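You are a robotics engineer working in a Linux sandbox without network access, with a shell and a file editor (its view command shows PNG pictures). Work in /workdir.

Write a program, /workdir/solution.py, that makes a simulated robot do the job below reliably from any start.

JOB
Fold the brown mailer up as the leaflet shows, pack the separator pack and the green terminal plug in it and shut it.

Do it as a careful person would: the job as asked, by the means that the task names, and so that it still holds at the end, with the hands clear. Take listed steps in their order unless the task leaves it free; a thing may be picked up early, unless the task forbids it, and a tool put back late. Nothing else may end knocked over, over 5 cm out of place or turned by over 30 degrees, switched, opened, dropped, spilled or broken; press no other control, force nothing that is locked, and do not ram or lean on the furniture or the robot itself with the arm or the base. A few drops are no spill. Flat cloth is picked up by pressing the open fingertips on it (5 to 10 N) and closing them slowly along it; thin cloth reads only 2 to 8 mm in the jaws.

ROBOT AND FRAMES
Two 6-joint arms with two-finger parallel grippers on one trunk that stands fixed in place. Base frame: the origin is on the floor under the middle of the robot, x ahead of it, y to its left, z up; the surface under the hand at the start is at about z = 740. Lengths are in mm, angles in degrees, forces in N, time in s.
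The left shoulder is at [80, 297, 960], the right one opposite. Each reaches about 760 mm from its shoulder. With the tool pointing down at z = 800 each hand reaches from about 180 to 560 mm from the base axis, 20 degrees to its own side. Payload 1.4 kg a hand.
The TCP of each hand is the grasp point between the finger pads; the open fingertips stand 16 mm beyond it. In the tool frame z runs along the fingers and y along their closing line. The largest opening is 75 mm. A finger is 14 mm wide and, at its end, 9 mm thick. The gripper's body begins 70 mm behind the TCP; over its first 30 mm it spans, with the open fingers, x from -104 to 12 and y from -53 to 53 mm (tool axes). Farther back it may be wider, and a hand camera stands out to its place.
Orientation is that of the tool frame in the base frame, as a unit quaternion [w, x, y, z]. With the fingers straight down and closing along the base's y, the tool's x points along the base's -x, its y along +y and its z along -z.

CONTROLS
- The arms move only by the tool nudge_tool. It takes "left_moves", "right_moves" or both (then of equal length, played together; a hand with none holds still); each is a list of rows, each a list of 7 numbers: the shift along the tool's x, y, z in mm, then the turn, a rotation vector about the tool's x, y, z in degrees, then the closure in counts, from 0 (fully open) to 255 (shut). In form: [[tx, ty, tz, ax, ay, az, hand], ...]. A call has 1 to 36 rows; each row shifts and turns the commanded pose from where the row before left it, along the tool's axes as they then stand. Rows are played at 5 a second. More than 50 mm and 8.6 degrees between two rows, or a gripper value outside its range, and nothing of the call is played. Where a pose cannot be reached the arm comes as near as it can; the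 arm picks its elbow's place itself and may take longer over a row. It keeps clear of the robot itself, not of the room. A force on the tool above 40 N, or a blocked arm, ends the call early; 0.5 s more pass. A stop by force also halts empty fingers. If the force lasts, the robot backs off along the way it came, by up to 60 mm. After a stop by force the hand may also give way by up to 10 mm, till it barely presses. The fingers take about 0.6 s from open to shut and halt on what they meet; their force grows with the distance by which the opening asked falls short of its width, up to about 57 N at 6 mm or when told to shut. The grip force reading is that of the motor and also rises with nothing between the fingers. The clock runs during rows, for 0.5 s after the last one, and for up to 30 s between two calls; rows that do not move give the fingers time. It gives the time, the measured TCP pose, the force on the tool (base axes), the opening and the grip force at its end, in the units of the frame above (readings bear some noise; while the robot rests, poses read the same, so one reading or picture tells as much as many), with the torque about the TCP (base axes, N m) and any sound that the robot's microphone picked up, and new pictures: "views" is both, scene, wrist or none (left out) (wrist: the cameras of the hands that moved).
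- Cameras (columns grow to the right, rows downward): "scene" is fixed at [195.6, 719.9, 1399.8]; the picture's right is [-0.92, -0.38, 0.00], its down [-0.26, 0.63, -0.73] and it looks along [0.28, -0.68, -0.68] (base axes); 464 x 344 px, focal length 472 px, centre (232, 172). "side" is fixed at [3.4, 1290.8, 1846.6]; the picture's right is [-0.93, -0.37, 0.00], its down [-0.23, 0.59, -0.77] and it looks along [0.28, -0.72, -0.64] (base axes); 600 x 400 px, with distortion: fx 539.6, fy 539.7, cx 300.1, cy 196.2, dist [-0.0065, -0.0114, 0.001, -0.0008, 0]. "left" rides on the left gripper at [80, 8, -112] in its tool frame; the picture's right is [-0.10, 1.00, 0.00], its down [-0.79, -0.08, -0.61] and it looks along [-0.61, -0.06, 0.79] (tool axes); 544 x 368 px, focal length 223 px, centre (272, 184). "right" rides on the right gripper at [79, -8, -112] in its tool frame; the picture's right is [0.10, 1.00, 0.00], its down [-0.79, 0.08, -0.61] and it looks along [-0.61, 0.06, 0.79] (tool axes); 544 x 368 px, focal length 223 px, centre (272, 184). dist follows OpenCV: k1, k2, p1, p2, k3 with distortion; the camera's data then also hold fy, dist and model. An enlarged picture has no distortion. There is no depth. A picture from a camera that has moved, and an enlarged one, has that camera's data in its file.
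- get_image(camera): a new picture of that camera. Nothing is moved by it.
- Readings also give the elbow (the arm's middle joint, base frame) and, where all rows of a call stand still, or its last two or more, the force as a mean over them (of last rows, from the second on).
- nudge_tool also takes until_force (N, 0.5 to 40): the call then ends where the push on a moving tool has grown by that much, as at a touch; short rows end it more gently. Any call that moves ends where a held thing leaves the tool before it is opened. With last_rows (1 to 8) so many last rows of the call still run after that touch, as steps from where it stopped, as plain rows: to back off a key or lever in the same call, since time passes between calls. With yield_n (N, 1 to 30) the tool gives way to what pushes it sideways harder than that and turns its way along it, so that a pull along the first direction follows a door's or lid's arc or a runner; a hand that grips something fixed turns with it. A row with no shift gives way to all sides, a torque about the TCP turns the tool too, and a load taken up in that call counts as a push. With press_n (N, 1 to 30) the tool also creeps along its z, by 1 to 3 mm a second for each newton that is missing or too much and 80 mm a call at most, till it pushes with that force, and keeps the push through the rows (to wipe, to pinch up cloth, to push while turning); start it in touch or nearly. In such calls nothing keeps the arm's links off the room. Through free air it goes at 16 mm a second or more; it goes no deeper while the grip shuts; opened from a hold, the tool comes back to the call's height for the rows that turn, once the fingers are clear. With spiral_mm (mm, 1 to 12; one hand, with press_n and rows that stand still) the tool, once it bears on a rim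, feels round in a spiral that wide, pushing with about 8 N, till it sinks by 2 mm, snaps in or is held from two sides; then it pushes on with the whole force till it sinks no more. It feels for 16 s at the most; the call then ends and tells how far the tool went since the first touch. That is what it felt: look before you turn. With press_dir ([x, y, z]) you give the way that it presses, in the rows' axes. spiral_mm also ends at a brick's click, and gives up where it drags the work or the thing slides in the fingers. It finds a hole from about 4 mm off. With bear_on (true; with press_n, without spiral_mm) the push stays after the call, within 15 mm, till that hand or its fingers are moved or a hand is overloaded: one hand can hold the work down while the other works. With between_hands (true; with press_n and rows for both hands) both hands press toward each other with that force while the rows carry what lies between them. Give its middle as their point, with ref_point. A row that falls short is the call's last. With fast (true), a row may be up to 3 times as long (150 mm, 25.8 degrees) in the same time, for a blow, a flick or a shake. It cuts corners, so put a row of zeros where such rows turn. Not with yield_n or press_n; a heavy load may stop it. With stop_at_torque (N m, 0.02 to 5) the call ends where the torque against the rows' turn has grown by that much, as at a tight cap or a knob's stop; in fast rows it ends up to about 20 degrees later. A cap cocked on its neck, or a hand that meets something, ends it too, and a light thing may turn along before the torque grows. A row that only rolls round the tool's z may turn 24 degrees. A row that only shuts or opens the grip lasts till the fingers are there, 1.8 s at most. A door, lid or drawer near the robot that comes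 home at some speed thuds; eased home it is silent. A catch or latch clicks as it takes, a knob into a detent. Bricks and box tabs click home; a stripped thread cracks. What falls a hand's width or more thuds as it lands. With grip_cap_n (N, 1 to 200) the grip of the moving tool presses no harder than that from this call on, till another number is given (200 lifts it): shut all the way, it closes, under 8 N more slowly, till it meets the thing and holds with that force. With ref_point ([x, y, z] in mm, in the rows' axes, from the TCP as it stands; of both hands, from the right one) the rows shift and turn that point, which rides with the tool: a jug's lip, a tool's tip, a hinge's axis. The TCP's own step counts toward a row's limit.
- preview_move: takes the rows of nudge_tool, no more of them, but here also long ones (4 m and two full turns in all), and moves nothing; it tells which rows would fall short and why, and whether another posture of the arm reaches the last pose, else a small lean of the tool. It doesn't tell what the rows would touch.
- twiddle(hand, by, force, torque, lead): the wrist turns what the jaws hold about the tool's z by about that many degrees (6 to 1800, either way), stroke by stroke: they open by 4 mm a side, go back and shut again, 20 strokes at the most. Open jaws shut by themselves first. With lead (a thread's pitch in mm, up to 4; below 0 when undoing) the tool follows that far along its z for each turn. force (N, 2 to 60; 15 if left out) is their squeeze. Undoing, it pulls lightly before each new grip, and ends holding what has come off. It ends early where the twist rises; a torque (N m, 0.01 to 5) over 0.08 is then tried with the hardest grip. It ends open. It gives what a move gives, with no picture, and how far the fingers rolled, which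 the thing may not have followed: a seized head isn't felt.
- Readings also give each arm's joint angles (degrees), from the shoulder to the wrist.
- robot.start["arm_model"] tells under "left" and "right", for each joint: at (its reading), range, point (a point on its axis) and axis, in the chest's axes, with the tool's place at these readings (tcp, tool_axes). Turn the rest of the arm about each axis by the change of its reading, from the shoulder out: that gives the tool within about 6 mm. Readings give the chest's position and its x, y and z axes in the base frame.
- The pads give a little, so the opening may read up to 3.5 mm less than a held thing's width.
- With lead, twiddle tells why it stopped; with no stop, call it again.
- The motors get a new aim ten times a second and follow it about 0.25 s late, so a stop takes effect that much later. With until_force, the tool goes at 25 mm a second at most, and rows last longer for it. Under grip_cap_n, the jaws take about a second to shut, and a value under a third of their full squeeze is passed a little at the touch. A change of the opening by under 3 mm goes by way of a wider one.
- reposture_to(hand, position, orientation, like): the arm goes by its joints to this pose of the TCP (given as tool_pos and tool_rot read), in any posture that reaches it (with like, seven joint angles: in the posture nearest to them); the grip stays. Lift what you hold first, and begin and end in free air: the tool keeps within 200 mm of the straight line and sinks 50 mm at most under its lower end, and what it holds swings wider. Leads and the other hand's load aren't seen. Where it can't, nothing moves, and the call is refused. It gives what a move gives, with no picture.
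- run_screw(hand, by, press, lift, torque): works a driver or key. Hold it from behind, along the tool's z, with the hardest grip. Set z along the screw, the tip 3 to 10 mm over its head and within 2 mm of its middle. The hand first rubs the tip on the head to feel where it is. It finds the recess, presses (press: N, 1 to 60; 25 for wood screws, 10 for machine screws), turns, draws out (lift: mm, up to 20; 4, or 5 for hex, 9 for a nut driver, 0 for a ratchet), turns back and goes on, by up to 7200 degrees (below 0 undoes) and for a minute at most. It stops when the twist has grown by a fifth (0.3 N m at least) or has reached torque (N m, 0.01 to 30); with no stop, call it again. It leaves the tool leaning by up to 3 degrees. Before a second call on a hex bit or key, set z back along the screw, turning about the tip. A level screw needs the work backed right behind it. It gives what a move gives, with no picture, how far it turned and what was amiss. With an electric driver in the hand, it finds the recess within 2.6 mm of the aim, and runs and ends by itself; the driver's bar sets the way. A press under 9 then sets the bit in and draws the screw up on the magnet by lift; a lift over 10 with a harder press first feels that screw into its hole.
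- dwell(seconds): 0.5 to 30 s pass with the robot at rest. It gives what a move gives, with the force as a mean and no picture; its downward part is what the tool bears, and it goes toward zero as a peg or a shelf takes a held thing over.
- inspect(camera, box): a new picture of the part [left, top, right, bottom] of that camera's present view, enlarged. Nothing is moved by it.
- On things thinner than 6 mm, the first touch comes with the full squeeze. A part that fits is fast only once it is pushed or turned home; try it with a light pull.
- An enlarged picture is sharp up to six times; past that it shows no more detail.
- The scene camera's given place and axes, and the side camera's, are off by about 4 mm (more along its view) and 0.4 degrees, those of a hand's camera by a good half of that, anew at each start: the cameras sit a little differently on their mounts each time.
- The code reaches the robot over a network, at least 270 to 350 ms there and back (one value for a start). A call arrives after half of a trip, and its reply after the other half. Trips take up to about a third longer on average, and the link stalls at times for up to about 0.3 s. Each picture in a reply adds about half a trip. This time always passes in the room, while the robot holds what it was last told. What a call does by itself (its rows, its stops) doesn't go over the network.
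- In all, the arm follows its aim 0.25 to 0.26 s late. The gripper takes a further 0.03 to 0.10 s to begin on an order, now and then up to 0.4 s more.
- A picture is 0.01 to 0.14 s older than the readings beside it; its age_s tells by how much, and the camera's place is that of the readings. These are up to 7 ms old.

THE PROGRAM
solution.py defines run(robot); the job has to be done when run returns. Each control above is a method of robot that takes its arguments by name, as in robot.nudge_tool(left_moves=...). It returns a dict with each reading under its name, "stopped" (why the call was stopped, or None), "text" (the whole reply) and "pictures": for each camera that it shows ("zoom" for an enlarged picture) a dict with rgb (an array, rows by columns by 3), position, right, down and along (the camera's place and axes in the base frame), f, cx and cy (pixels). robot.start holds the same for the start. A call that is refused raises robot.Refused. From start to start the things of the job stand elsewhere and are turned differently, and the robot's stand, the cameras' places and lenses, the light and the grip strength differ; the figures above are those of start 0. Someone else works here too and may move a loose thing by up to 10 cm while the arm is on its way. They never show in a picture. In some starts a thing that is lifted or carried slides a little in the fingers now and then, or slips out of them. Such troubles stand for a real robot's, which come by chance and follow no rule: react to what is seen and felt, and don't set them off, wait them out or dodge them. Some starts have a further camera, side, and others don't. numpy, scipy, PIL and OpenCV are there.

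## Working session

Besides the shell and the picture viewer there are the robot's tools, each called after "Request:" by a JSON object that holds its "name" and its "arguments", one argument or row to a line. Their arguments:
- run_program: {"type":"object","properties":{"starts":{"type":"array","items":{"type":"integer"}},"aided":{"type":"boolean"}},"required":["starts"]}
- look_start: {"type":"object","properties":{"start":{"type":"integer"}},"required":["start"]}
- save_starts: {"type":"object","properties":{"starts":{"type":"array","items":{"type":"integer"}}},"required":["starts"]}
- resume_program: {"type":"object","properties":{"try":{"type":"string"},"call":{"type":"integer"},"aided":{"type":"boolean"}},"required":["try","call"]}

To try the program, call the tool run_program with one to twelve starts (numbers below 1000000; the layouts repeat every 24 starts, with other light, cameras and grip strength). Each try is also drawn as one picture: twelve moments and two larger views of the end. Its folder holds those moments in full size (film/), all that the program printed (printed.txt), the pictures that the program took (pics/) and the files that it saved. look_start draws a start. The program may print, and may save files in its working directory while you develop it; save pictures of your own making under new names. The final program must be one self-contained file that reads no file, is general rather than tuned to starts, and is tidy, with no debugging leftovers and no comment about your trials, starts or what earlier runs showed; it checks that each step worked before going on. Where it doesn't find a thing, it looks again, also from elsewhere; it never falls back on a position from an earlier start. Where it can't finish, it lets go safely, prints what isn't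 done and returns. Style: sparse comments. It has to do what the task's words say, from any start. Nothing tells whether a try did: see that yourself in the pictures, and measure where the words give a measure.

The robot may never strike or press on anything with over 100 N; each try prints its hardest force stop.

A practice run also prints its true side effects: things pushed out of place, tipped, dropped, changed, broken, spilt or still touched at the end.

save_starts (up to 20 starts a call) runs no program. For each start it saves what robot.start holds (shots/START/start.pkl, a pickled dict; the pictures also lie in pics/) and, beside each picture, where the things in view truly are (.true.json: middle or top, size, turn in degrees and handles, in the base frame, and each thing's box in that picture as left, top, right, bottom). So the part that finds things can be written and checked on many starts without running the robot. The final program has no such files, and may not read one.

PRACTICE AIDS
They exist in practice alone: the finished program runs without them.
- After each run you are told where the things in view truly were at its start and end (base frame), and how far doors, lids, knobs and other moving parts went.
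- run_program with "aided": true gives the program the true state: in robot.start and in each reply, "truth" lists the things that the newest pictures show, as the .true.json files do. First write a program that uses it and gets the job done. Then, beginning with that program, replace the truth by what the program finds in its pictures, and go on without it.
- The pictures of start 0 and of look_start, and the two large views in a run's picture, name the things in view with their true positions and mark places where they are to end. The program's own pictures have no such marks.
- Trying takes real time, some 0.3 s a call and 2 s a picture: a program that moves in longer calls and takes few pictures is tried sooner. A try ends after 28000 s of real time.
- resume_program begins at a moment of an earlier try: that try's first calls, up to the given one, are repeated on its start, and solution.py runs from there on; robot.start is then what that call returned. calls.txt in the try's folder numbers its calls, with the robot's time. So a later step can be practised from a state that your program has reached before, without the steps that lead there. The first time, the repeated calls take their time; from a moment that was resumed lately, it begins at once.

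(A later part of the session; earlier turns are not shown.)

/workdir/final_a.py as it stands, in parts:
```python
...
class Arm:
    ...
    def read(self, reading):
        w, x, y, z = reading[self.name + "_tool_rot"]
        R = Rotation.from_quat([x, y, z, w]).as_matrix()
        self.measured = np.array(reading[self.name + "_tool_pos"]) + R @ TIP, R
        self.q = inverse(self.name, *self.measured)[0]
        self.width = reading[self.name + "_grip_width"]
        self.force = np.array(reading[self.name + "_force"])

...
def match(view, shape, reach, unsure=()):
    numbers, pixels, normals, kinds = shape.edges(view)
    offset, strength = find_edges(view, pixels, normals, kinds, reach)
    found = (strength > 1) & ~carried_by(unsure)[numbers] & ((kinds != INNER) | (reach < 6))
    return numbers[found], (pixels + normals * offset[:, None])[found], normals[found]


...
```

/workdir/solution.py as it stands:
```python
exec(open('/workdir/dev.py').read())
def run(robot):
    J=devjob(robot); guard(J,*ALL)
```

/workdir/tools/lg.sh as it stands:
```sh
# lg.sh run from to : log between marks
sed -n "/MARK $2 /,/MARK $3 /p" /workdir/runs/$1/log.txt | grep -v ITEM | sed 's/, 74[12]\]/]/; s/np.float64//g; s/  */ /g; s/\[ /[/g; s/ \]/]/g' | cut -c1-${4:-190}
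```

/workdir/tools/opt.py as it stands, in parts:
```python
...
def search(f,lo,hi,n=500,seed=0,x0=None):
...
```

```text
truly, at the end (base frame, mm): brown mailer middle [442.0, -101.0, 741.0], turned -34.0 degrees; separator pack middle [420.0, -92.0, 751.0], turned -127.0 degrees; brown mailer inside top [445.0, -97.0, 742.0], turned -34.0 degrees; green terminal plug middle [463.0, -118.0, 751.0], turned 56.0 degrees; brown mailer left wall top middle [373.0, -54.0, 801.0], turned to 85.3 degrees (shut 90.0, open 0.0); brown mailer left lid wing middle [380.0, -57.0, 778.0], turned to 93.9 degrees (shut 90.0, open 0.0); brown mailer left outer wall middle [371.0, -52.0, 771.0], turned to 89.6 degrees (shut 90.0, open 0.0); brown mailer left inner wall middle [376.0, -55.0, 772.0], turned to 94.0 degrees (shut 90.0, open 0.0); brown mailer right front ear middle [495.0, -172.0, 769.0], turned to 89.5 degrees (shut 90.0, open 0.0); brown mailer left back ear middle [391.0, -28.0, 770.0], turned to 89.5 degrees (shut 90.0, open 0.0); brown mailer left front ear middle [357.0, -78.0, 769.0], turned to 89.5 degrees (shut 90.0, open 0.0); brown mailer front wall middle [413.0, -144.0, 771.0], turned to 91.3 degrees (shut 90.0, open 0.0); brown mailer tuck flap middle [414.0, -143.0, 773.0], turned to 87.9 degrees (shut 90.0, open 0.0); brown mailer right wall top middle [512.0, -148.0, 801.0], turned to 87.2 degrees (shut 90.0, open 0.0); brown mailer lid middle [444.0, -99.0, 800.0], turned to 91.7 degrees (shut 90.0, open 0.0); brown mailer right lid wing middle [505.0, -142.0, 778.0], turned to 95.8 degrees (shut 90.0, open 0.0)
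truly, parts that move: brown mailer right wall top turns from 90 (shut) to 0 (open) degrees: 0 at the start, 0 to 90.7 on the way, 87.2 at the end; brown mailer right inner wall turns from 90 (shut) to 0 (open) degrees: 0 at the start, -0.3 to 128.4 on the way, 92.1 at the end; brown mailer right outer wall turns from 90 (shut) to 0 (open) degrees: -0 at the start, -1.1 to 90.4 on the way, 89.6 at the end; brown mailer right back ear turns from 90 (shut) to 0 (open) degrees: 0 at the start, 0 to 172 on the way, 89.5 at the end; brown mailer right front ear turns from 90 (shut) to 0 (open) degrees: -0 at the start, -9.6 to 158.5 on the way, 89.5 at the end; brown mailer right lid wing turns from 90 (shut) to 0 (open) degrees: 0 at the start, 0 to 163.2 on the way, 95.8 at the end; brown mailer back wall turns from 90 (shut) to 0 (open) degrees: -0 at the start, -0.8 to 91.5 on the way, 89.1 at the end; brown mailer front wall turns from 90 (shut) to 0 (open) degrees: 0 at the start, 0 to 145.7 on the way, 91.3 at the end
END

start 117: the program ran to its end; ended at 1398 s after 927 calls; force stops 0; side effects: none; picture: runs/088_start117/film.png
truly, at the start (base frame, mm): brown mailer middle [473.0, -40.0, 741.0], turned -157.0 degrees; separator pack middle [456.0, 230.0, 749.0], turned 46.0 degrees; brown mailer inside top [475.0, -44.0, 742.0], turned -157.0 degrees; green terminal plug middle [451.0, -345.0, 749.0], turned -5.0 degrees; brown mailer right front ear middle [343.0, -5.0, 741.0], turned to -0.0 degrees (shut 90.0, open 0.0); brown mailer front wall middle [441.0, 37.0, 741.0], turned to 0.0 degrees (shut 90.0, open 0.0); brown mailer right outer wall middle [366.0, -84.0, 741.0], turned to -0.0 degrees (shut 90.0, open 0.0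); brown mailer right wall top middle [336.0, -97.0, 741.0], turned to 0.0 degrees (shut 90.0, open 0.0); brown mailer right inner wall middle [307.0, -109.0, 741.0], turned to 0.0 degrees (shut 90.0, open 0.0); brown mailer left front ear middle [540.0, 77.0, 741.0], turned to -0.0 degrees (shut 90.0, open 0.0); brown mailer right back ear middle [406.0, -157.0, 741.0], turned to 0.0 degrees (shut 90.0, open 0.0); brown mailer back wall middle [505.0, -117.0, 741.0], turned to -0.0 degrees (shut 90.0, open 0.0); brown mailer left outer wall middle [580.0, 4.0, 741.0], turned to -0.0 degrees (shut 90.0, open 0.0); brown mailer left wall top middle [610.0, 17.0, 741.0], turned to 0.0 degrees (shut 90.0, open 0.0); brown mailer left back ear middle [603.0, -75.0, 741.0], turned to 0.0 degrees (shut 90.0, open 0.0); brown mailer left inner wall middle [639.0, 29.0, 741.0], turned to 0.0 degrees (shut 90.0, open 0.0)
truly, at the end (base frame, mm): brown mailer middle [465.0, -89.0, 741.0], turned -37.0 degrees; separator pack middle [442.0, -76.0, 751.0], turned 51.0 degrees; green terminal plug middle [486.0, -107.0, 751.0], turned 55.0 degrees; brown mailer left wall top middle [398.0, -39.0, 801.0], turned to 86.5 degrees (shut 90.0, open 0.0); brown mailer left lid wing middle [404.0, -42.0, 778.0], turned to 91.6 degrees (shut 90.0, open 0.0); brown mailer left outer wall middle [396.0, -38.0, 771.0], turned to 89.6 degrees (shut 90.0, open 0.0); brown mailer left inner wall middle [400.0, -41.0, 772.0], turned to 92.8 degrees (shut 90.0, open 0.0); brown mailer tuck flap middle [435.0, -130.0, 773.0], turned to 88.5 degrees (shut 90.0, open 0.0); brown mailer front wall middle [433.0, -131.0, 771.0], turned to 91.2 degrees (shut 90.0, open 0.0); brown mailer left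 back ear middle [416.0, -15.0, 770.0], turned to 89.5 degrees (shut 90.0, open 0.0); brown mailer left front ear middle [380.0, -63.0, 769.0], turned to 89.5 degrees (shut 90.0, open 0.0); brown mailer right front ear middle [515.0, -162.0, 769.0], turned to 89.5 degrees (shut 90.0, open 0.0); brown mailer right wall top middle [532.0, -139.0, 801.0], turned to 85.9 degrees (shut 90.0, open 0.0); brown mailer lid middle [466.0, -87.0, 801.0], turned to 91.1 degrees (shut 90.0, open 0.0); brown mailer right lid wing middle [526.0, -133.0, 778.0], turned to 97.1 degrees (shut 90.0, open 0.0); brown mailer right inner wall middle [530.0, -137.0, 772.0], turned to 93.4 degrees (shut 90.0, open 0.0)
truly, parts that move: brown mailer right front ear turns from 90 (shut) to 0 (open) degrees: -0 at the start, -10.7 to 160.3 on the way, 89.5 at the end; brown mailer front wall turns from 90 (shut) to 0 (open) degrees: 0 at the start, -0.1 to 146.2 on the way, 91.2 at the end; brown mailer right outer wall turns from 90 (shut) to 0 (open) degrees: -0 at the start, -0.2 to 90.4 on the way, 89.6 at the end; brown mailer right wall top turns from 90 (shut) to 0 (open) degrees: 0 at the start, 0 to 89.3 on the way, 85.9 at the end; brown mailer right inner wall turns from 90 (shut) to 0 (open) degrees: 0 at the start, 0 to 130.6 on the way, 93.4 at the end; brown mailer left front ear turns from 90 (shut) to 0 (open) degrees: -0 at the start, -10.7 to 167.4 on the way, 89.5 at the end; brown mailer right back ear turns from 90 (shut) to 0 (open) degrees: 0 at the start, 0 to 172 on the way, 89.5 at the end; brown mailer back wall turns from 90 (shut) to 0 (open) degrees: -0 at the start, -0.6 to 91.3 on the way, 89.2 at the end
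END

start 118: the program ran to its end; ended at 1236 s after 832 calls; force stops 0; side effects: none; picture: runs/088_start118/film.png
truly, at the start (base frame, mm): brown mailer middle [365.0, -53.0, 741.0], turned -98.0 degrees; separator pack middle [488.0, 231.0, 749.0], turned 111.0 degrees; brown mailer inside top [369.0, -54.0, 742.0], turned -98.0 degrees; green terminal plug middle [605.0, -225.0, 749.0], turned -74.0 degrees; brown mailer right inner wall middle [340.0, -231.0, 741.0], turned to 0.0 degrees (shut 90.0, open 0.0); brown mailer right wall top middle [345.0, -200.0, 741.0], turned to 0.0 degrees (shut 90.0, open 0.0); brown mailer right outer wall middle [349.0, -168.0, 741.0], turned to -0.0 degrees (shut 90.0, open 0.0); brown mailer right front ear middle [269.0, -148.0, 741.0], turned to -0.0 degrees (shut 90.0, open 0.0); brown mailer left inner wall middle [389.0, 125.0, 741.0], turned to 0.0 degrees (shut 90.0, open 0.0); brown mailer right back ear middle [431.0, -170.0, 741.0], turned to 0.0 degrees (shut 90.0, open 0.0)
truly, at the end (base frame, mm): brown mailer middle [484.0, -85.0, 741.0], turned -35.0 degrees; separator pack middle [464.0, -73.0, 751.0], turned -128.0 degrees; brown mailer inside top [486.0, -82.0, 742.0], turned -35.0 degrees; green terminal plug middle [503.0, -106.0, 751.0], turned 57.0 degrees; brown mailer left wall top middle [415.0, -37.0, 801.0], turned to 87.4 degrees (shut 90.0, open 0.0); brown mailer left lid wing middle [423.0, -40.0, 777.0], turned to 94.2 degrees (shut 90.0, open 0.0); brown mailer left outer wall middle [414.0, -35.0, 771.0], turned to 89.6 degrees (shut 90.0, open 0.0); brown mailer left inner wall middle [418.0, -38.0, 772.0], turned to 91.9 degrees (shut 90.0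, open 0.0); brown mailer left back ear middle [433.0, -12.0, 770.0], turned to 89.5 degrees (shut 90.0, open 0.0); brown mailer front wall middle [453.0, -128.0, 771.0], turned to 91.3 degrees (shut 90.0, open 0.0); brown mailer left front ear middle [399.0, -61.0, 769.0], turned to 89.5 degrees (shut 90.0, open 0.0); brown mailer tuck flap middle [454.0, -127.0, 770.0], turned to 86.5 degrees (shut 90.0, open 0.0); brown mailer right front ear middle [535.0, -158.0, 769.0], turned to 89.5 degrees (shut 90.0, open 0.0); brown mailer lid middle [485.0, -84.0, 799.0], turned to 92.9 degrees (shut 90.0, open 0.0); brown mailer right wall top middle [552.0, -134.0, 801.0], turned to 86.8 degrees (shut 90.0, open 0.0); brown mailer right lid wing middle [546.0, -127.0, 777.0], turned to 96.5 degrees (shut 90.0, open 0.0)
truly, parts that move: brown mailer right inner wall turns from 90 (shut) to 0 (open) degrees: 0 at the start, -0.1 to 131.5 on the way, 92.5 at the end; brown mailer right wall top turns from 90 (shut) to 0 (open) degrees: 0 at the start, 0 to 89.8 on the way, 86.8 at the end; brown mailer right outer wall turns from 90 (shut) to 0 (open) degrees: -0 at the start, -0.6 to 90.4 on the way, 89.6 at the end; brown mailer right front ear turns from 90 (shut) to 0 (open) degrees: -0 at the start, -10.8 to 162 on the way, 89.5 at the end; brown mailer left inner wall turns from 90 (shut) to 0 (open) degrees: 0 at the start, -0.6 to 130 on the way, 91.9 at the end; brown mailer right back ear turns from 90 (shut) to 0 (open) degrees: 0 at the start, 0 to 172 on the way, 89.5 at the end; brown mailer left wall top turns from 90 (shut) to 0 (open) degrees: 0 at the start, 0 to 89.3 on the way, 87.4 at the end; brown mailer left outer wall turns from 90 (shut) to 0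 (open) degrees: -0 at the start, -0.5 to 90.4 on the way, 89.6 at the end
END

start 119: the program ran to its end; ended at 1299 s after 910 calls; force stops 0; side effects: none; picture: runs/088_start119/film.png
truly, at the start (base frame, mm): brown mailer middle [370.0, 41.0, 741.0], turned -117.0 degrees; separator pack middle [644.0, 263.0, 749.0], turned 162.0 degrees; brown mailer inside top [374.0, 39.0, 742.0], turned -117.0 degrees; green terminal plug middle [621.0, -227.0, 749.0], turned -92.0 degrees; brown mailer left front ear middle [346.0, 173.0, 741.0], turned to -0.0 degrees (shut 90.0, open 0.0); brown mailer left inner wall middle [452.0, 201.0, 741.0], turned to 0.0 degrees (shut 90.0, open 0.0); brown mailer left wall top middle [437.0, 173.0, 741.0], turned to 0.0 degrees (shut 90.0, open 0.0); brown mailer right inner wall middle [288.0, -120.0, 741.0], turned to 0.0 degrees (shut 90.0, open 0.0); brown mailer left outer wall middle [423.0, 144.0, 741.0], turned to -0.0 degrees (shut 90.0, open 0.0)
truly, at the end (base frame, mm): brown mailer middle [483.0, -97.0, 741.0], turned -33.0 degrees; separator pack middle [460.0, -84.0, 751.0], turned -124.0 degrees; brown mailer inside top [485.0, -93.0, 742.0], turned -33.0 degrees; green terminal plug middle [503.0, -116.0, 751.0], turned 58.0 degrees; brown mailer left wall top middle [413.0, -51.0, 801.0], turned to 86.5 degrees (shut 90.0, open 0.0); brown mailer left lid wing middle [422.0, -54.0, 777.0], turned to 97.1 degrees (shut 90.0, open 0.0); brown mailer left outer wall middle [411.0, -49.0, 771.0], turned to 89.6 degrees (shut 90.0, open 0.0); brown mailer left inner wall middle [416.0, -52.0, 772.0], turned to 92.8 degrees (shut 90.0, open 0.0); brown mailer left back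 ear middle [430.0, -25.0, 770.0], turned to 89.5 degrees (shut 90.0, open 0.0); brown mailer left front ear middle [397.0, -75.0, 769.0], turned to 89.5 degrees (shut 90.0, open 0.0); brown mailer front wall middle [454.0, -141.0, 771.0], turned to 91.3 degrees (shut 90.0, open 0.0); brown mailer tuck flap middle [455.0, -139.0, 770.0], turned to 86.7 degrees (shut 90.0, open 0.0); brown mailer right front ear middle [537.0, -167.0, 769.0], turned to 89.5 degrees (shut 90.0, open 0.0); brown mailer lid middle [484.0, -95.0, 799.0], turned to 92.8 degrees (shut 90.0, open 0.0); brown mailer right wall top middle [553.0, -143.0, 801.0], turned to 85.0 degrees (shut 90.0, open 0.0); brown mailer right lid wing middle [547.0, -137.0, 777.0], turned to 96.1 degrees (shut 90.0, open 0.0)
truly, parts that move: brown mailer left front ear turns from 90 (shut) to 0 (open) degrees: -0 at the start, -10.4 to 171.6 on the way, 89.5 at the end; brown mailer left inner wall turns from 90 (shut) to 0 (open) degrees: 0 at the start, -0.5 to 129.1 on the way, 92.8 at the end; brown mailer left wall top turns from 90 (shut) to 0 (open) degrees: 0 at the start, 0 to 88.6 on the way, 86.5 at the end; brown mailer right inner wall turns from 90 (shut) to 0 (open) degrees: 0 at the start, -0.2 to 128.7 on the way, 94.3 at the end; brown mailer left outer wall turns from 90 (shut) to 0 (open) degrees: -0 at the start, -0.2 to 90.4 on the way, 89.6 at the end; brown mailer right wall top turns from 90 (shut) to 0 (open) degrees: 0 at the start, 0 to 88.9 on the way, 85 at the end; brown mailer right back ear turns from 90 (shut) to 0 (open) degrees: 0 at the start, 0 to 172 on the way, 89.5 at the end; brown mailer right outer wall turns from 90 (shut) to 0 (open) degrees: -0 at the start, -0.4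 to 90.4 on the way, 89.6 at the end
END
```

```bash
cd /workdir; cp final_a.py solution.py; cat > tools/sq.py <<'E'
import sys,re,glob
for d in sorted(glob.glob(f'/workdir/runs/{sys.argv[1]}_start*')):
    L=open(d+'/log.txt').read().splitlines(); out=[]
    for l in L:
        m=re.match(r'\s*(flush|squeezed|dwelt|END|TROUBLE|BUG)',l)
        if m:
            g=lambda k:(re.search(r' '+k+r'=(-?\d+)',l) or [0,'--'])[1]
            out.append(f"{m[1][:3]} {g('bw')}/{g('l')}/{g('fw')}")
    print(d[-3:],' | '.join(out[-7:]),'doubts',sum('DOUBT' in l for l in L),[l.strip()[:90] for l in L if 'STOP' in l and 'left the tool' not in l or 'thud' in l])
E
python3 tools/sq.py 088
```

```text
108 flu 83/97/86 | squ 84/97/88 | squ 90/91/91 | squ 90/91/91 | dwe 90/91/91 | END --/91/91 doubts 0 []
109 flu 83/99/86 | squ 83/99/86 | squ 84/98/91 | squ 89/93/91 | dwe 89/93/91 | END --/93/91 doubts 0 []
110 flu 84/97/86 | squ 84/97/86 | squ 89/92/91 | squ 89/92/91 | dwe 89/92/91 | END --/92/91 doubts 0 []
111 flu 83/99/85 | squ 83/99/86 | squ 89/93/91 | squ 89/93/91 | dwe 89/93/91 | END --/93/91 doubts 0 []
112 flu 85/95/85 | squ 85/95/86 | squ 89/91/91 | squ 89/91/91 | dwe 89/91/91 | END --/91/91 doubts 0 []
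113 flu 83/99/86 | squ 84/99/86 | squ 89/94/91 | squ 89/93/91 | dwe 89/93/91 | END --/93/91 doubts 0 []
114 TRO 88/--/-- doubts 0 []
115 flu 84/97/85 | squ 84/97/86 | squ 88/92/91 | squ 89/91/91 | dwe 89/91/91 | END --/91/91 doubts 0 []
116 flu 84/97/85 | squ 84/97/86 | squ 89/92/91 | squ 89/92/91 | dwe 89/92/91 | END --/92/91 doubts 0 []
117 flu 86/94/85 | squ 86/94/87 | squ 89/91/91 | squ 89/91/91 | dwe 89/91/91 | END --/91/91 doubts 0 []
118 flu 85/97/86 | squ 85/97/88 | squ 89/93/91 | squ 89/93/91 | dwe 89/93/91 | END --/93/91 doubts 0 []
119 flu 83/99/86 | squ 83/99/86 | squ 87/95/91 | squ 89/93/91 | dwe 89/93/91 | END --/93/91 doubts 0 []
```

```bash
cd /workdir && ls runs | tail -30 && tools/lg.sh 088_start114 back box 220 | tail -90
```

```text
084_start71
085_start72
085_start73
085_start74
085_start75
085_start76
085_start77
085_start78
085_start79
085_start80
085_start81
085_start82
085_start83
086_start11
087_start11
087_start36
087_start59
087_start83
088_start108
088_start109
088_start110
088_start111
088_start112
088_start113
088_start114
088_start115
088_start116
088_start117
088_start118
088_start119
MARK back call 496 t 696.2
 up ([418, 14], -90, 0) bw=87 riw=45 rwt=9 w 1.0 54.0 el[-2.5 -2.3 1.5] F[-0.2 -1.4 12.5] er[-0.8 -1.7 -1.8] F[3.3 -3. 3.1]
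 over ([419, 14], -90, 0) bw=87 riw=132 rwt=8 w 1.0 37.9 el[-2.8 -2.2 1.6] F[-0. -1.9 12.] er[0.2 -2. -1.8] F[3. -2.3 3.1]
 STOP 509 stopped in row 5 (right hand): the held thing left the tool; the commanded pose is now the measured one
 narrow ([420, 16], -90, 0) bw=87 riw=126 rwt=53 w 1.0 8.8 el[-3.8 -1.2 1.2] F[-0.4 -1.5 13.8] er[-4.4 -1.6 2.6] F[1.5 -4.1 4.1]
 pressed 10 16 ([420, 16], -90, 0) bw=87 liw=21 riw=120 rwt=60 w 1.0 8.9 el[-3.7 -1.2 0.9] F[-2. -1.9 15.2] er[-4. -4.1 -2.3] F[-0.9 -0.4 -4.]
 pressed 7 20 ([421, 17], -91, 0) bw=87 liw=21 riw=116 rwt=64 w 1.0 7.2 el[-4.2 0.3 0.5] F[-1.8 -2.5 14.] er[-3.7 -5.1 -3.2] F[-1.4 -0.9 -4.1]
 pressed 10 23 ([424, 16], -89, 1) bw=88 liw=21 riw=115 rwt=65 w 1.0 10.6 el[-4.3 0.7 0.4] F[-1.3 -1.7 13.6] er[-3. -5.6 -3.] F[-1.9 0.2 -3.2]
 pressed 13 23 ([424, 15], -89, 0) bw=88 liw=21 riw=119 rwt=61 w 1.0 13.0 el[-4. 1. 0.5] F[-2.5 -1.9 14.] er[-5.6 -6.8 -5.3] F[2. -1.6 -2.3]
 pressed 7 23 ([424, 16], -90, 0) bw=88 liw=21 riw=123 rwt=56 w 1.1 8.5 el[-4.6 1.4 0.3] F[-2.6 -1.2 12.9] er[-4.1 -8.1 -3.9] F[1.6 -1.2 -0.5]
 pressed 10 23 ([425, 16], -89, 0) bw=88 liw=21 riw=124 rwt=55 w 1.1 10.4 el[-4.5 1.6 0.3] F[-0.7 -1.4 13.3] er[-4.6 -6.3 -3.9] F[0.4 1.7 -4.8]
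 STOP 531 stopped in row 8 (right hand): the held thing left the tool; the commanded pose is now the measured one
 pressed 7 23 ([427, 18], -89, 0) bw=88 liw=21 riw=124 rwt=55 w 1.0 8.0 el[-6.3 3.1 0.2] F[-0.2 1.2 11.4] er[-3.4 -4.6 -4.5] F[-4.2 2. -3.3]
 pressed 13 23 ([427, 18], -89, 0) bw=88 liw=21 riw=124 rwt=56 w 1.1 13.3 el[-6.3 3.1 0.1] F[-0.7 1.2 10.6] er[-9. -5.8 -4.6] F[1.3 -1.2 -2.9]
L28 r 235 0.60 err[-2.2 -5.7] -1.8 | row=53 | ([424, 16], -90, 0) bw=88 fw=81 liw=21 l=-2 riw=75 rwt=34
TROUBLE the tabs of the right wall did not go home ['f:4', 'lock_sides:711', 'roll_side:437'] call 548 t 784.8 ([424, 16], -90, 0) bw=88 riw=75 row=52 rwt=34
```

```bash
cd /workdir && sed -n 300,470p src/e_job.py
```

```text
                return
            if self.angles[name] < 13:
                self.pry(hand, name, 80, 22, 13)
        raise Trouble(f"the {name} could not be creased")

    def grip_back_ear(self, hand, slant, spot):
        def on(out):
            wall = self.angles.get("back wall", 0)
            return on_back_ear(self.box, hand, wall, slant - out / 5, spot, out, min(self.angles[hand + " back ear"], 90))
        self.arms.go(hand, on(85)._replace(grip=gap(36)), swing=True, wait=2)
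        self.look(hand, free=[hand + " back ear", "back wall"])
        self.arms.go(hand, on(25), on(0), step=15, wait=1)
        self.arms.settle(hand)
        self.arms.go(hand, Aim(grip=SHUT), wait=3)

    def tip_back(self):
        """Creases the back wall by an ear and lays it flat again, which lifts the base and the front wall."""
        arms = self.arms

        def on(wall, slant=33, box=None):
            return on_back_ear(box or blend(PASS_SPOT, CREASE_SPOT, wall / 90), "right", wall, slant, EAR_SPOT)
        self.grip_back_ear("right", 3, EAR_SPOT)
        legs = (self.box, TURN_SPOT), (TURN_SPOT, PASS_SPOT)
        arms.go("right", *[on(0, 3, blend(a, b, t)) for a, b in legs for t in np.linspace(0, 1, 6)], wait=1)
        arms.go("right", Aim(grip=gap(16)), Aim(), on(0), wait=1)
        arms.settle("right")
        arms.go("right", Aim(grip=SHUT), wait=3)
        self.note("regripped")
        arms.go("right", *[on(a)._replace(force=-3 * UP) for a in between(0, 90, 6)], wait=1)
        self.note("stroke")
        arms.dwell(20)
        arms.go("right", *map(on, between(84, 0, 6)), Aim(force=NONE), wait=1)
        self.box, self.angles["back wall"] = PASS_SPOT, 47
        self.note("tipped")

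    def raise_front(self):
        arms, start, tilt = self.arms, self.box, self.angles["back wall"]
        up = tipped(start, tilt)
        arms.go("left", on_front_wall(up, 0, 75)._replace(grip=gap(65)), swing=True, wait=1)
        self.note("before")
        arms.go("left", on_front_wall(up, 0), step=15, wait=1)
        arms.go("left", Aim(grip=SHUT), wait=3)
        self.note("gripped")
        arms.go("right", Aim(grip=gap(36)), wait=1)
        arms.go("right", on_back_ear(start, "right", 0, 10, EAR_SPOT, 90))
        self.aside("right", out=260)
        arms.go("left", *[on_front_wall(tipped(blend(start, BEND_SPOT, t / 2), tilt * (1 - t)), 90 * t) for t in np.linspace(0, 1, 10)],
                *[on_front_wall(blend(start, BEND_SPOT, t), 90) for t in np.linspace(0.5, 1, 6)], wait=1)
        arms.go("left", Aim(force=-6 * UP), wait=2)
        self.angles["front wall"] = 90
        self.box = BEND_SPOT.sub(0, BEND_SPOT.local(arms["left"].pose()[0])[1] + HALF_DEPTH + 1)
        self.watch("right")
        self.look("right", free=["back wall", "front wall"])
        spot = self.box.local(arms["left"].pose()[0])[::2]
        self.note("upright", spot)
        arms.go("left", *[on_front_wall(self.box, a, 0, spot)._replace(force=-3 * UP) for a in between(90, 148, 6)], wait=1)
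        self.note("over")
        arms.dwell(30)
        arms.dwell(10)
        arms.go("left", *[on_front_wall(self.box, a, 0, spot) for a in between(140, 90, 6)], Aim(force=-12 * UP), wait=1)
        self.look("right", scan={"back wall": (15, 55)}, free=["front wall"])

    def watch(self, hand):
        side = self.box.side(hand)
        self.arms.go(hand, Aim(side(205, -65, 130), side.tool(295, 28), OPEN), step=35, swing=True, wait=2)

    def turn_front_ear(self, hand, camera, leans, toward):
        """Sweeps an ear in with a fingertip; the hand leans from the first angle to the second on the way."""
        arms, side, name = self.arms, self.box.side(hand), hand + " front ear"
        corner = side.sub(83.4, -HALF_DEPTH - 35 * cos(self.angles["front wall"]))

        def behind(a, z=32, off=6):
            return Aim(corner(39 * cos(a) + off * sin(a), 39 * sin(a) - off * cos(a), z),
                       side.tool(camera, np.interp(a, (0, 90), leans), toward), SHUT)
        for attempt in range(3):
            arms.go(hand, behind(0, 70, 18), swing=True)
            arms.go(hand, behind(0, off=18), wait=1)
            arms.go(hand, *map(behind, between(0, 155 + 7 * attempt)), wait=8 + 60 * attempt)
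            self.note("over")
            arms.go(hand, *map(behind, between(150, 105)), behind(100, 50), behind(80, 68), behind(30, 80, 25),
                    Aim(side(205, -65, 120), side.tool(295, 28)), Aim(grip=OPEN), wait=2)
            self.look(hand, scan={name: (0, 120)}, free=["front wall"])
            if self.angles[name] > 77:
                return
        raise Trouble(f"the {name} did not stay turned in")

    def raise_back(self):
        arms, spot = self.arms, (22, 24)
        self.hold("right", 122, 0, (255, 38, 345), 0, 6)
        arms.go("left", Aim(force=NONE), Aim(grip=gap(24)), wait=1)
        arms.go("left", on_front_wall(self.box, 90, 90))
        self.look("left", scan={"back wall": (15, 55)}, free=["front wall"])
        self.grip_back_ear("left", 48, spot)
        self.rise("right")
        self.aside("right", out=260)
        start, wall = self.box, self.angles["back wall"]
        arms.go("left", *[on_back_ear(blend(start, WORK_SPOT, t), "left", wall + (86 - wall) * t, 48, spot)
                          for t in np.linspace(0, 1, 12)], wait=1)
        arms.go("left", on_back_ear(WORK_SPOT, "left", 88, 48, spot, ear=88)._replace(force=-12 * UP), wait=1)
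        self.box = WORK_SPOT
        self.angles.update({"back wall": 88, "left back ear": 88})
        self.watch("right")
        self.look("right", free=["back wall", "lid", "right back ear", "front wall", "right front ear"])

    def roll_side(self, hand):
        """Lifts the side with one finger, rolls the inner wall down between both, and presses the tabs home with the palm."""
        arms, side = self.arms, self.box.side(hand)

        def finger(x, z, width, tilt, lean=45, back=0):
            p = side(x, lean - 17 + back, z) + side.R @ ry(tilt)[:, 0] * width / 2
            return Aim(p, side.tool(270, lean, first=ry(tilt)), gap(width))

        def pushing(outer, inner, width, tilt, depth):
            x, _, z = round_hinge(58.2, outer + inner, 6, depth)
            return finger(HALF_WIDTH + 65 * cos(outer) + x, max(65 * sin(outer) + z, 7), width, tilt)
        arms.heard = ""
        arms.go(hand, finger(225, 80, 0, 35), swing=True)
        arms.go(hand, finger(225, 18, 0, 35), finger(225, 7, 0, 35), wait=1)
        arms.go(hand, *[pushing(*stage) for stage in SIDE_LIFT], step=10)
        self.note("up")
        arms.go(hand, pushing(90, 65, 54, 25, 16), pushing(90, 90, 52, 22, 14), finger(44, 48, 44, 14, 50), finger(47, 37, 41, 6, 55),
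                finger(48, 33, 40, 3, 57), step=10, wait=1, slippery=True)
        self.note("over")
        arms.settle(hand, tries=2)
        arms.go(hand, finger(59.5, 30, 30, 0, 57), finger(72.5, 27, 18, -3, 57), finger(80, 24, 10, -4, 57, 4),
                step=8, wait=3, slippery=True)
        self.note("narrow")
        for width, tilt, force in LOCKING_GRIPS:
            high, low = (finger(78 - tilt / 2, z, width, tilt, 57, 5) for z in (19, 11))
            stroke = [low._replace(force=-8 * UP)] * 5 + [low._replace(force=-force * UP)] * 7 + [high]
            arms.go(hand, *[aim._replace(at=low.R @ [0, 0, -88]) for aim in stroke], step=4, wait=2, slippery=True)
            self.note("pressed", width, force)
            if "click" in arms.heard:
                break
        arms.go(hand, finger(80, 20, 13, -4, 57, 4), finger(72, 32, 24, -2, 55), step=8, wait=2, slippery=True)
        self.angles.update({f"{hand} {name}": 90 for name in ("outer wall", "wall top", "inner wall", "front ear", "back ear")})
        if "click" not in arms.heard and not self.stays_up(hand):
            raise Trouble(f"the tabs of the {hand} wall did not go home")

    def stays_up(self, hand):
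        """Whether a rolled side stands when it is let go."""
        name = hand + " outer wall"
        self.leave_side(hand)
        self.watch(hand)
        self.look(hand, scan={name: (30, 95)})
        self.arms.go(hand, self.straddle(hand, 95), swing=True)
        standing, self.angles[name] = self.angles[name] > 84, 90
        return standing

    def straddle(self, hand, z):
        side = self.box.side(hand)
        return Aim(side(83.3, 20, z), side.tool(270, 45), gap(24))

    def clamp_side(self, hand):
        self.arms.go(hand, self.straddle(hand, 30), wait=1)
        self.arms.go(hand, Aim(grip=SHUT), wait=3)
        self.arms.go(hand, Aim(force=-13 * UP), wait=1)

    def leave_back_ear(self):
        self.arms.go("left", Aim(force=NONE), Aim(grip=gap(24)), wait=1)
        self.arms.go("left", on_back_ear(self.box, "left", 88, 40, (22, 24), 85))
        self.watch("left")
        self.look("left", free=["back wall", "lid", "left back ear", "front wall"])

    def carry(self, hand, goal):
        """Slides the mailer to a spot with the hand that holds it."""
        start, aim = self.box, self.arms[hand].aim
        spot = np.r_[start.local(self.arms[hand].pose()[0])[:2], aim.p[2] - TABLE]
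        frames = [blend(start, goal, t) for t in np.linspace(0, 1, 8)[1:]]
        self.arms.go(hand, *[Aim(f(*spot), f.R @ start.R.T @ aim.R, force=-2 * UP) for f in frames], wait=1)
        self.arms.settle(hand)
```

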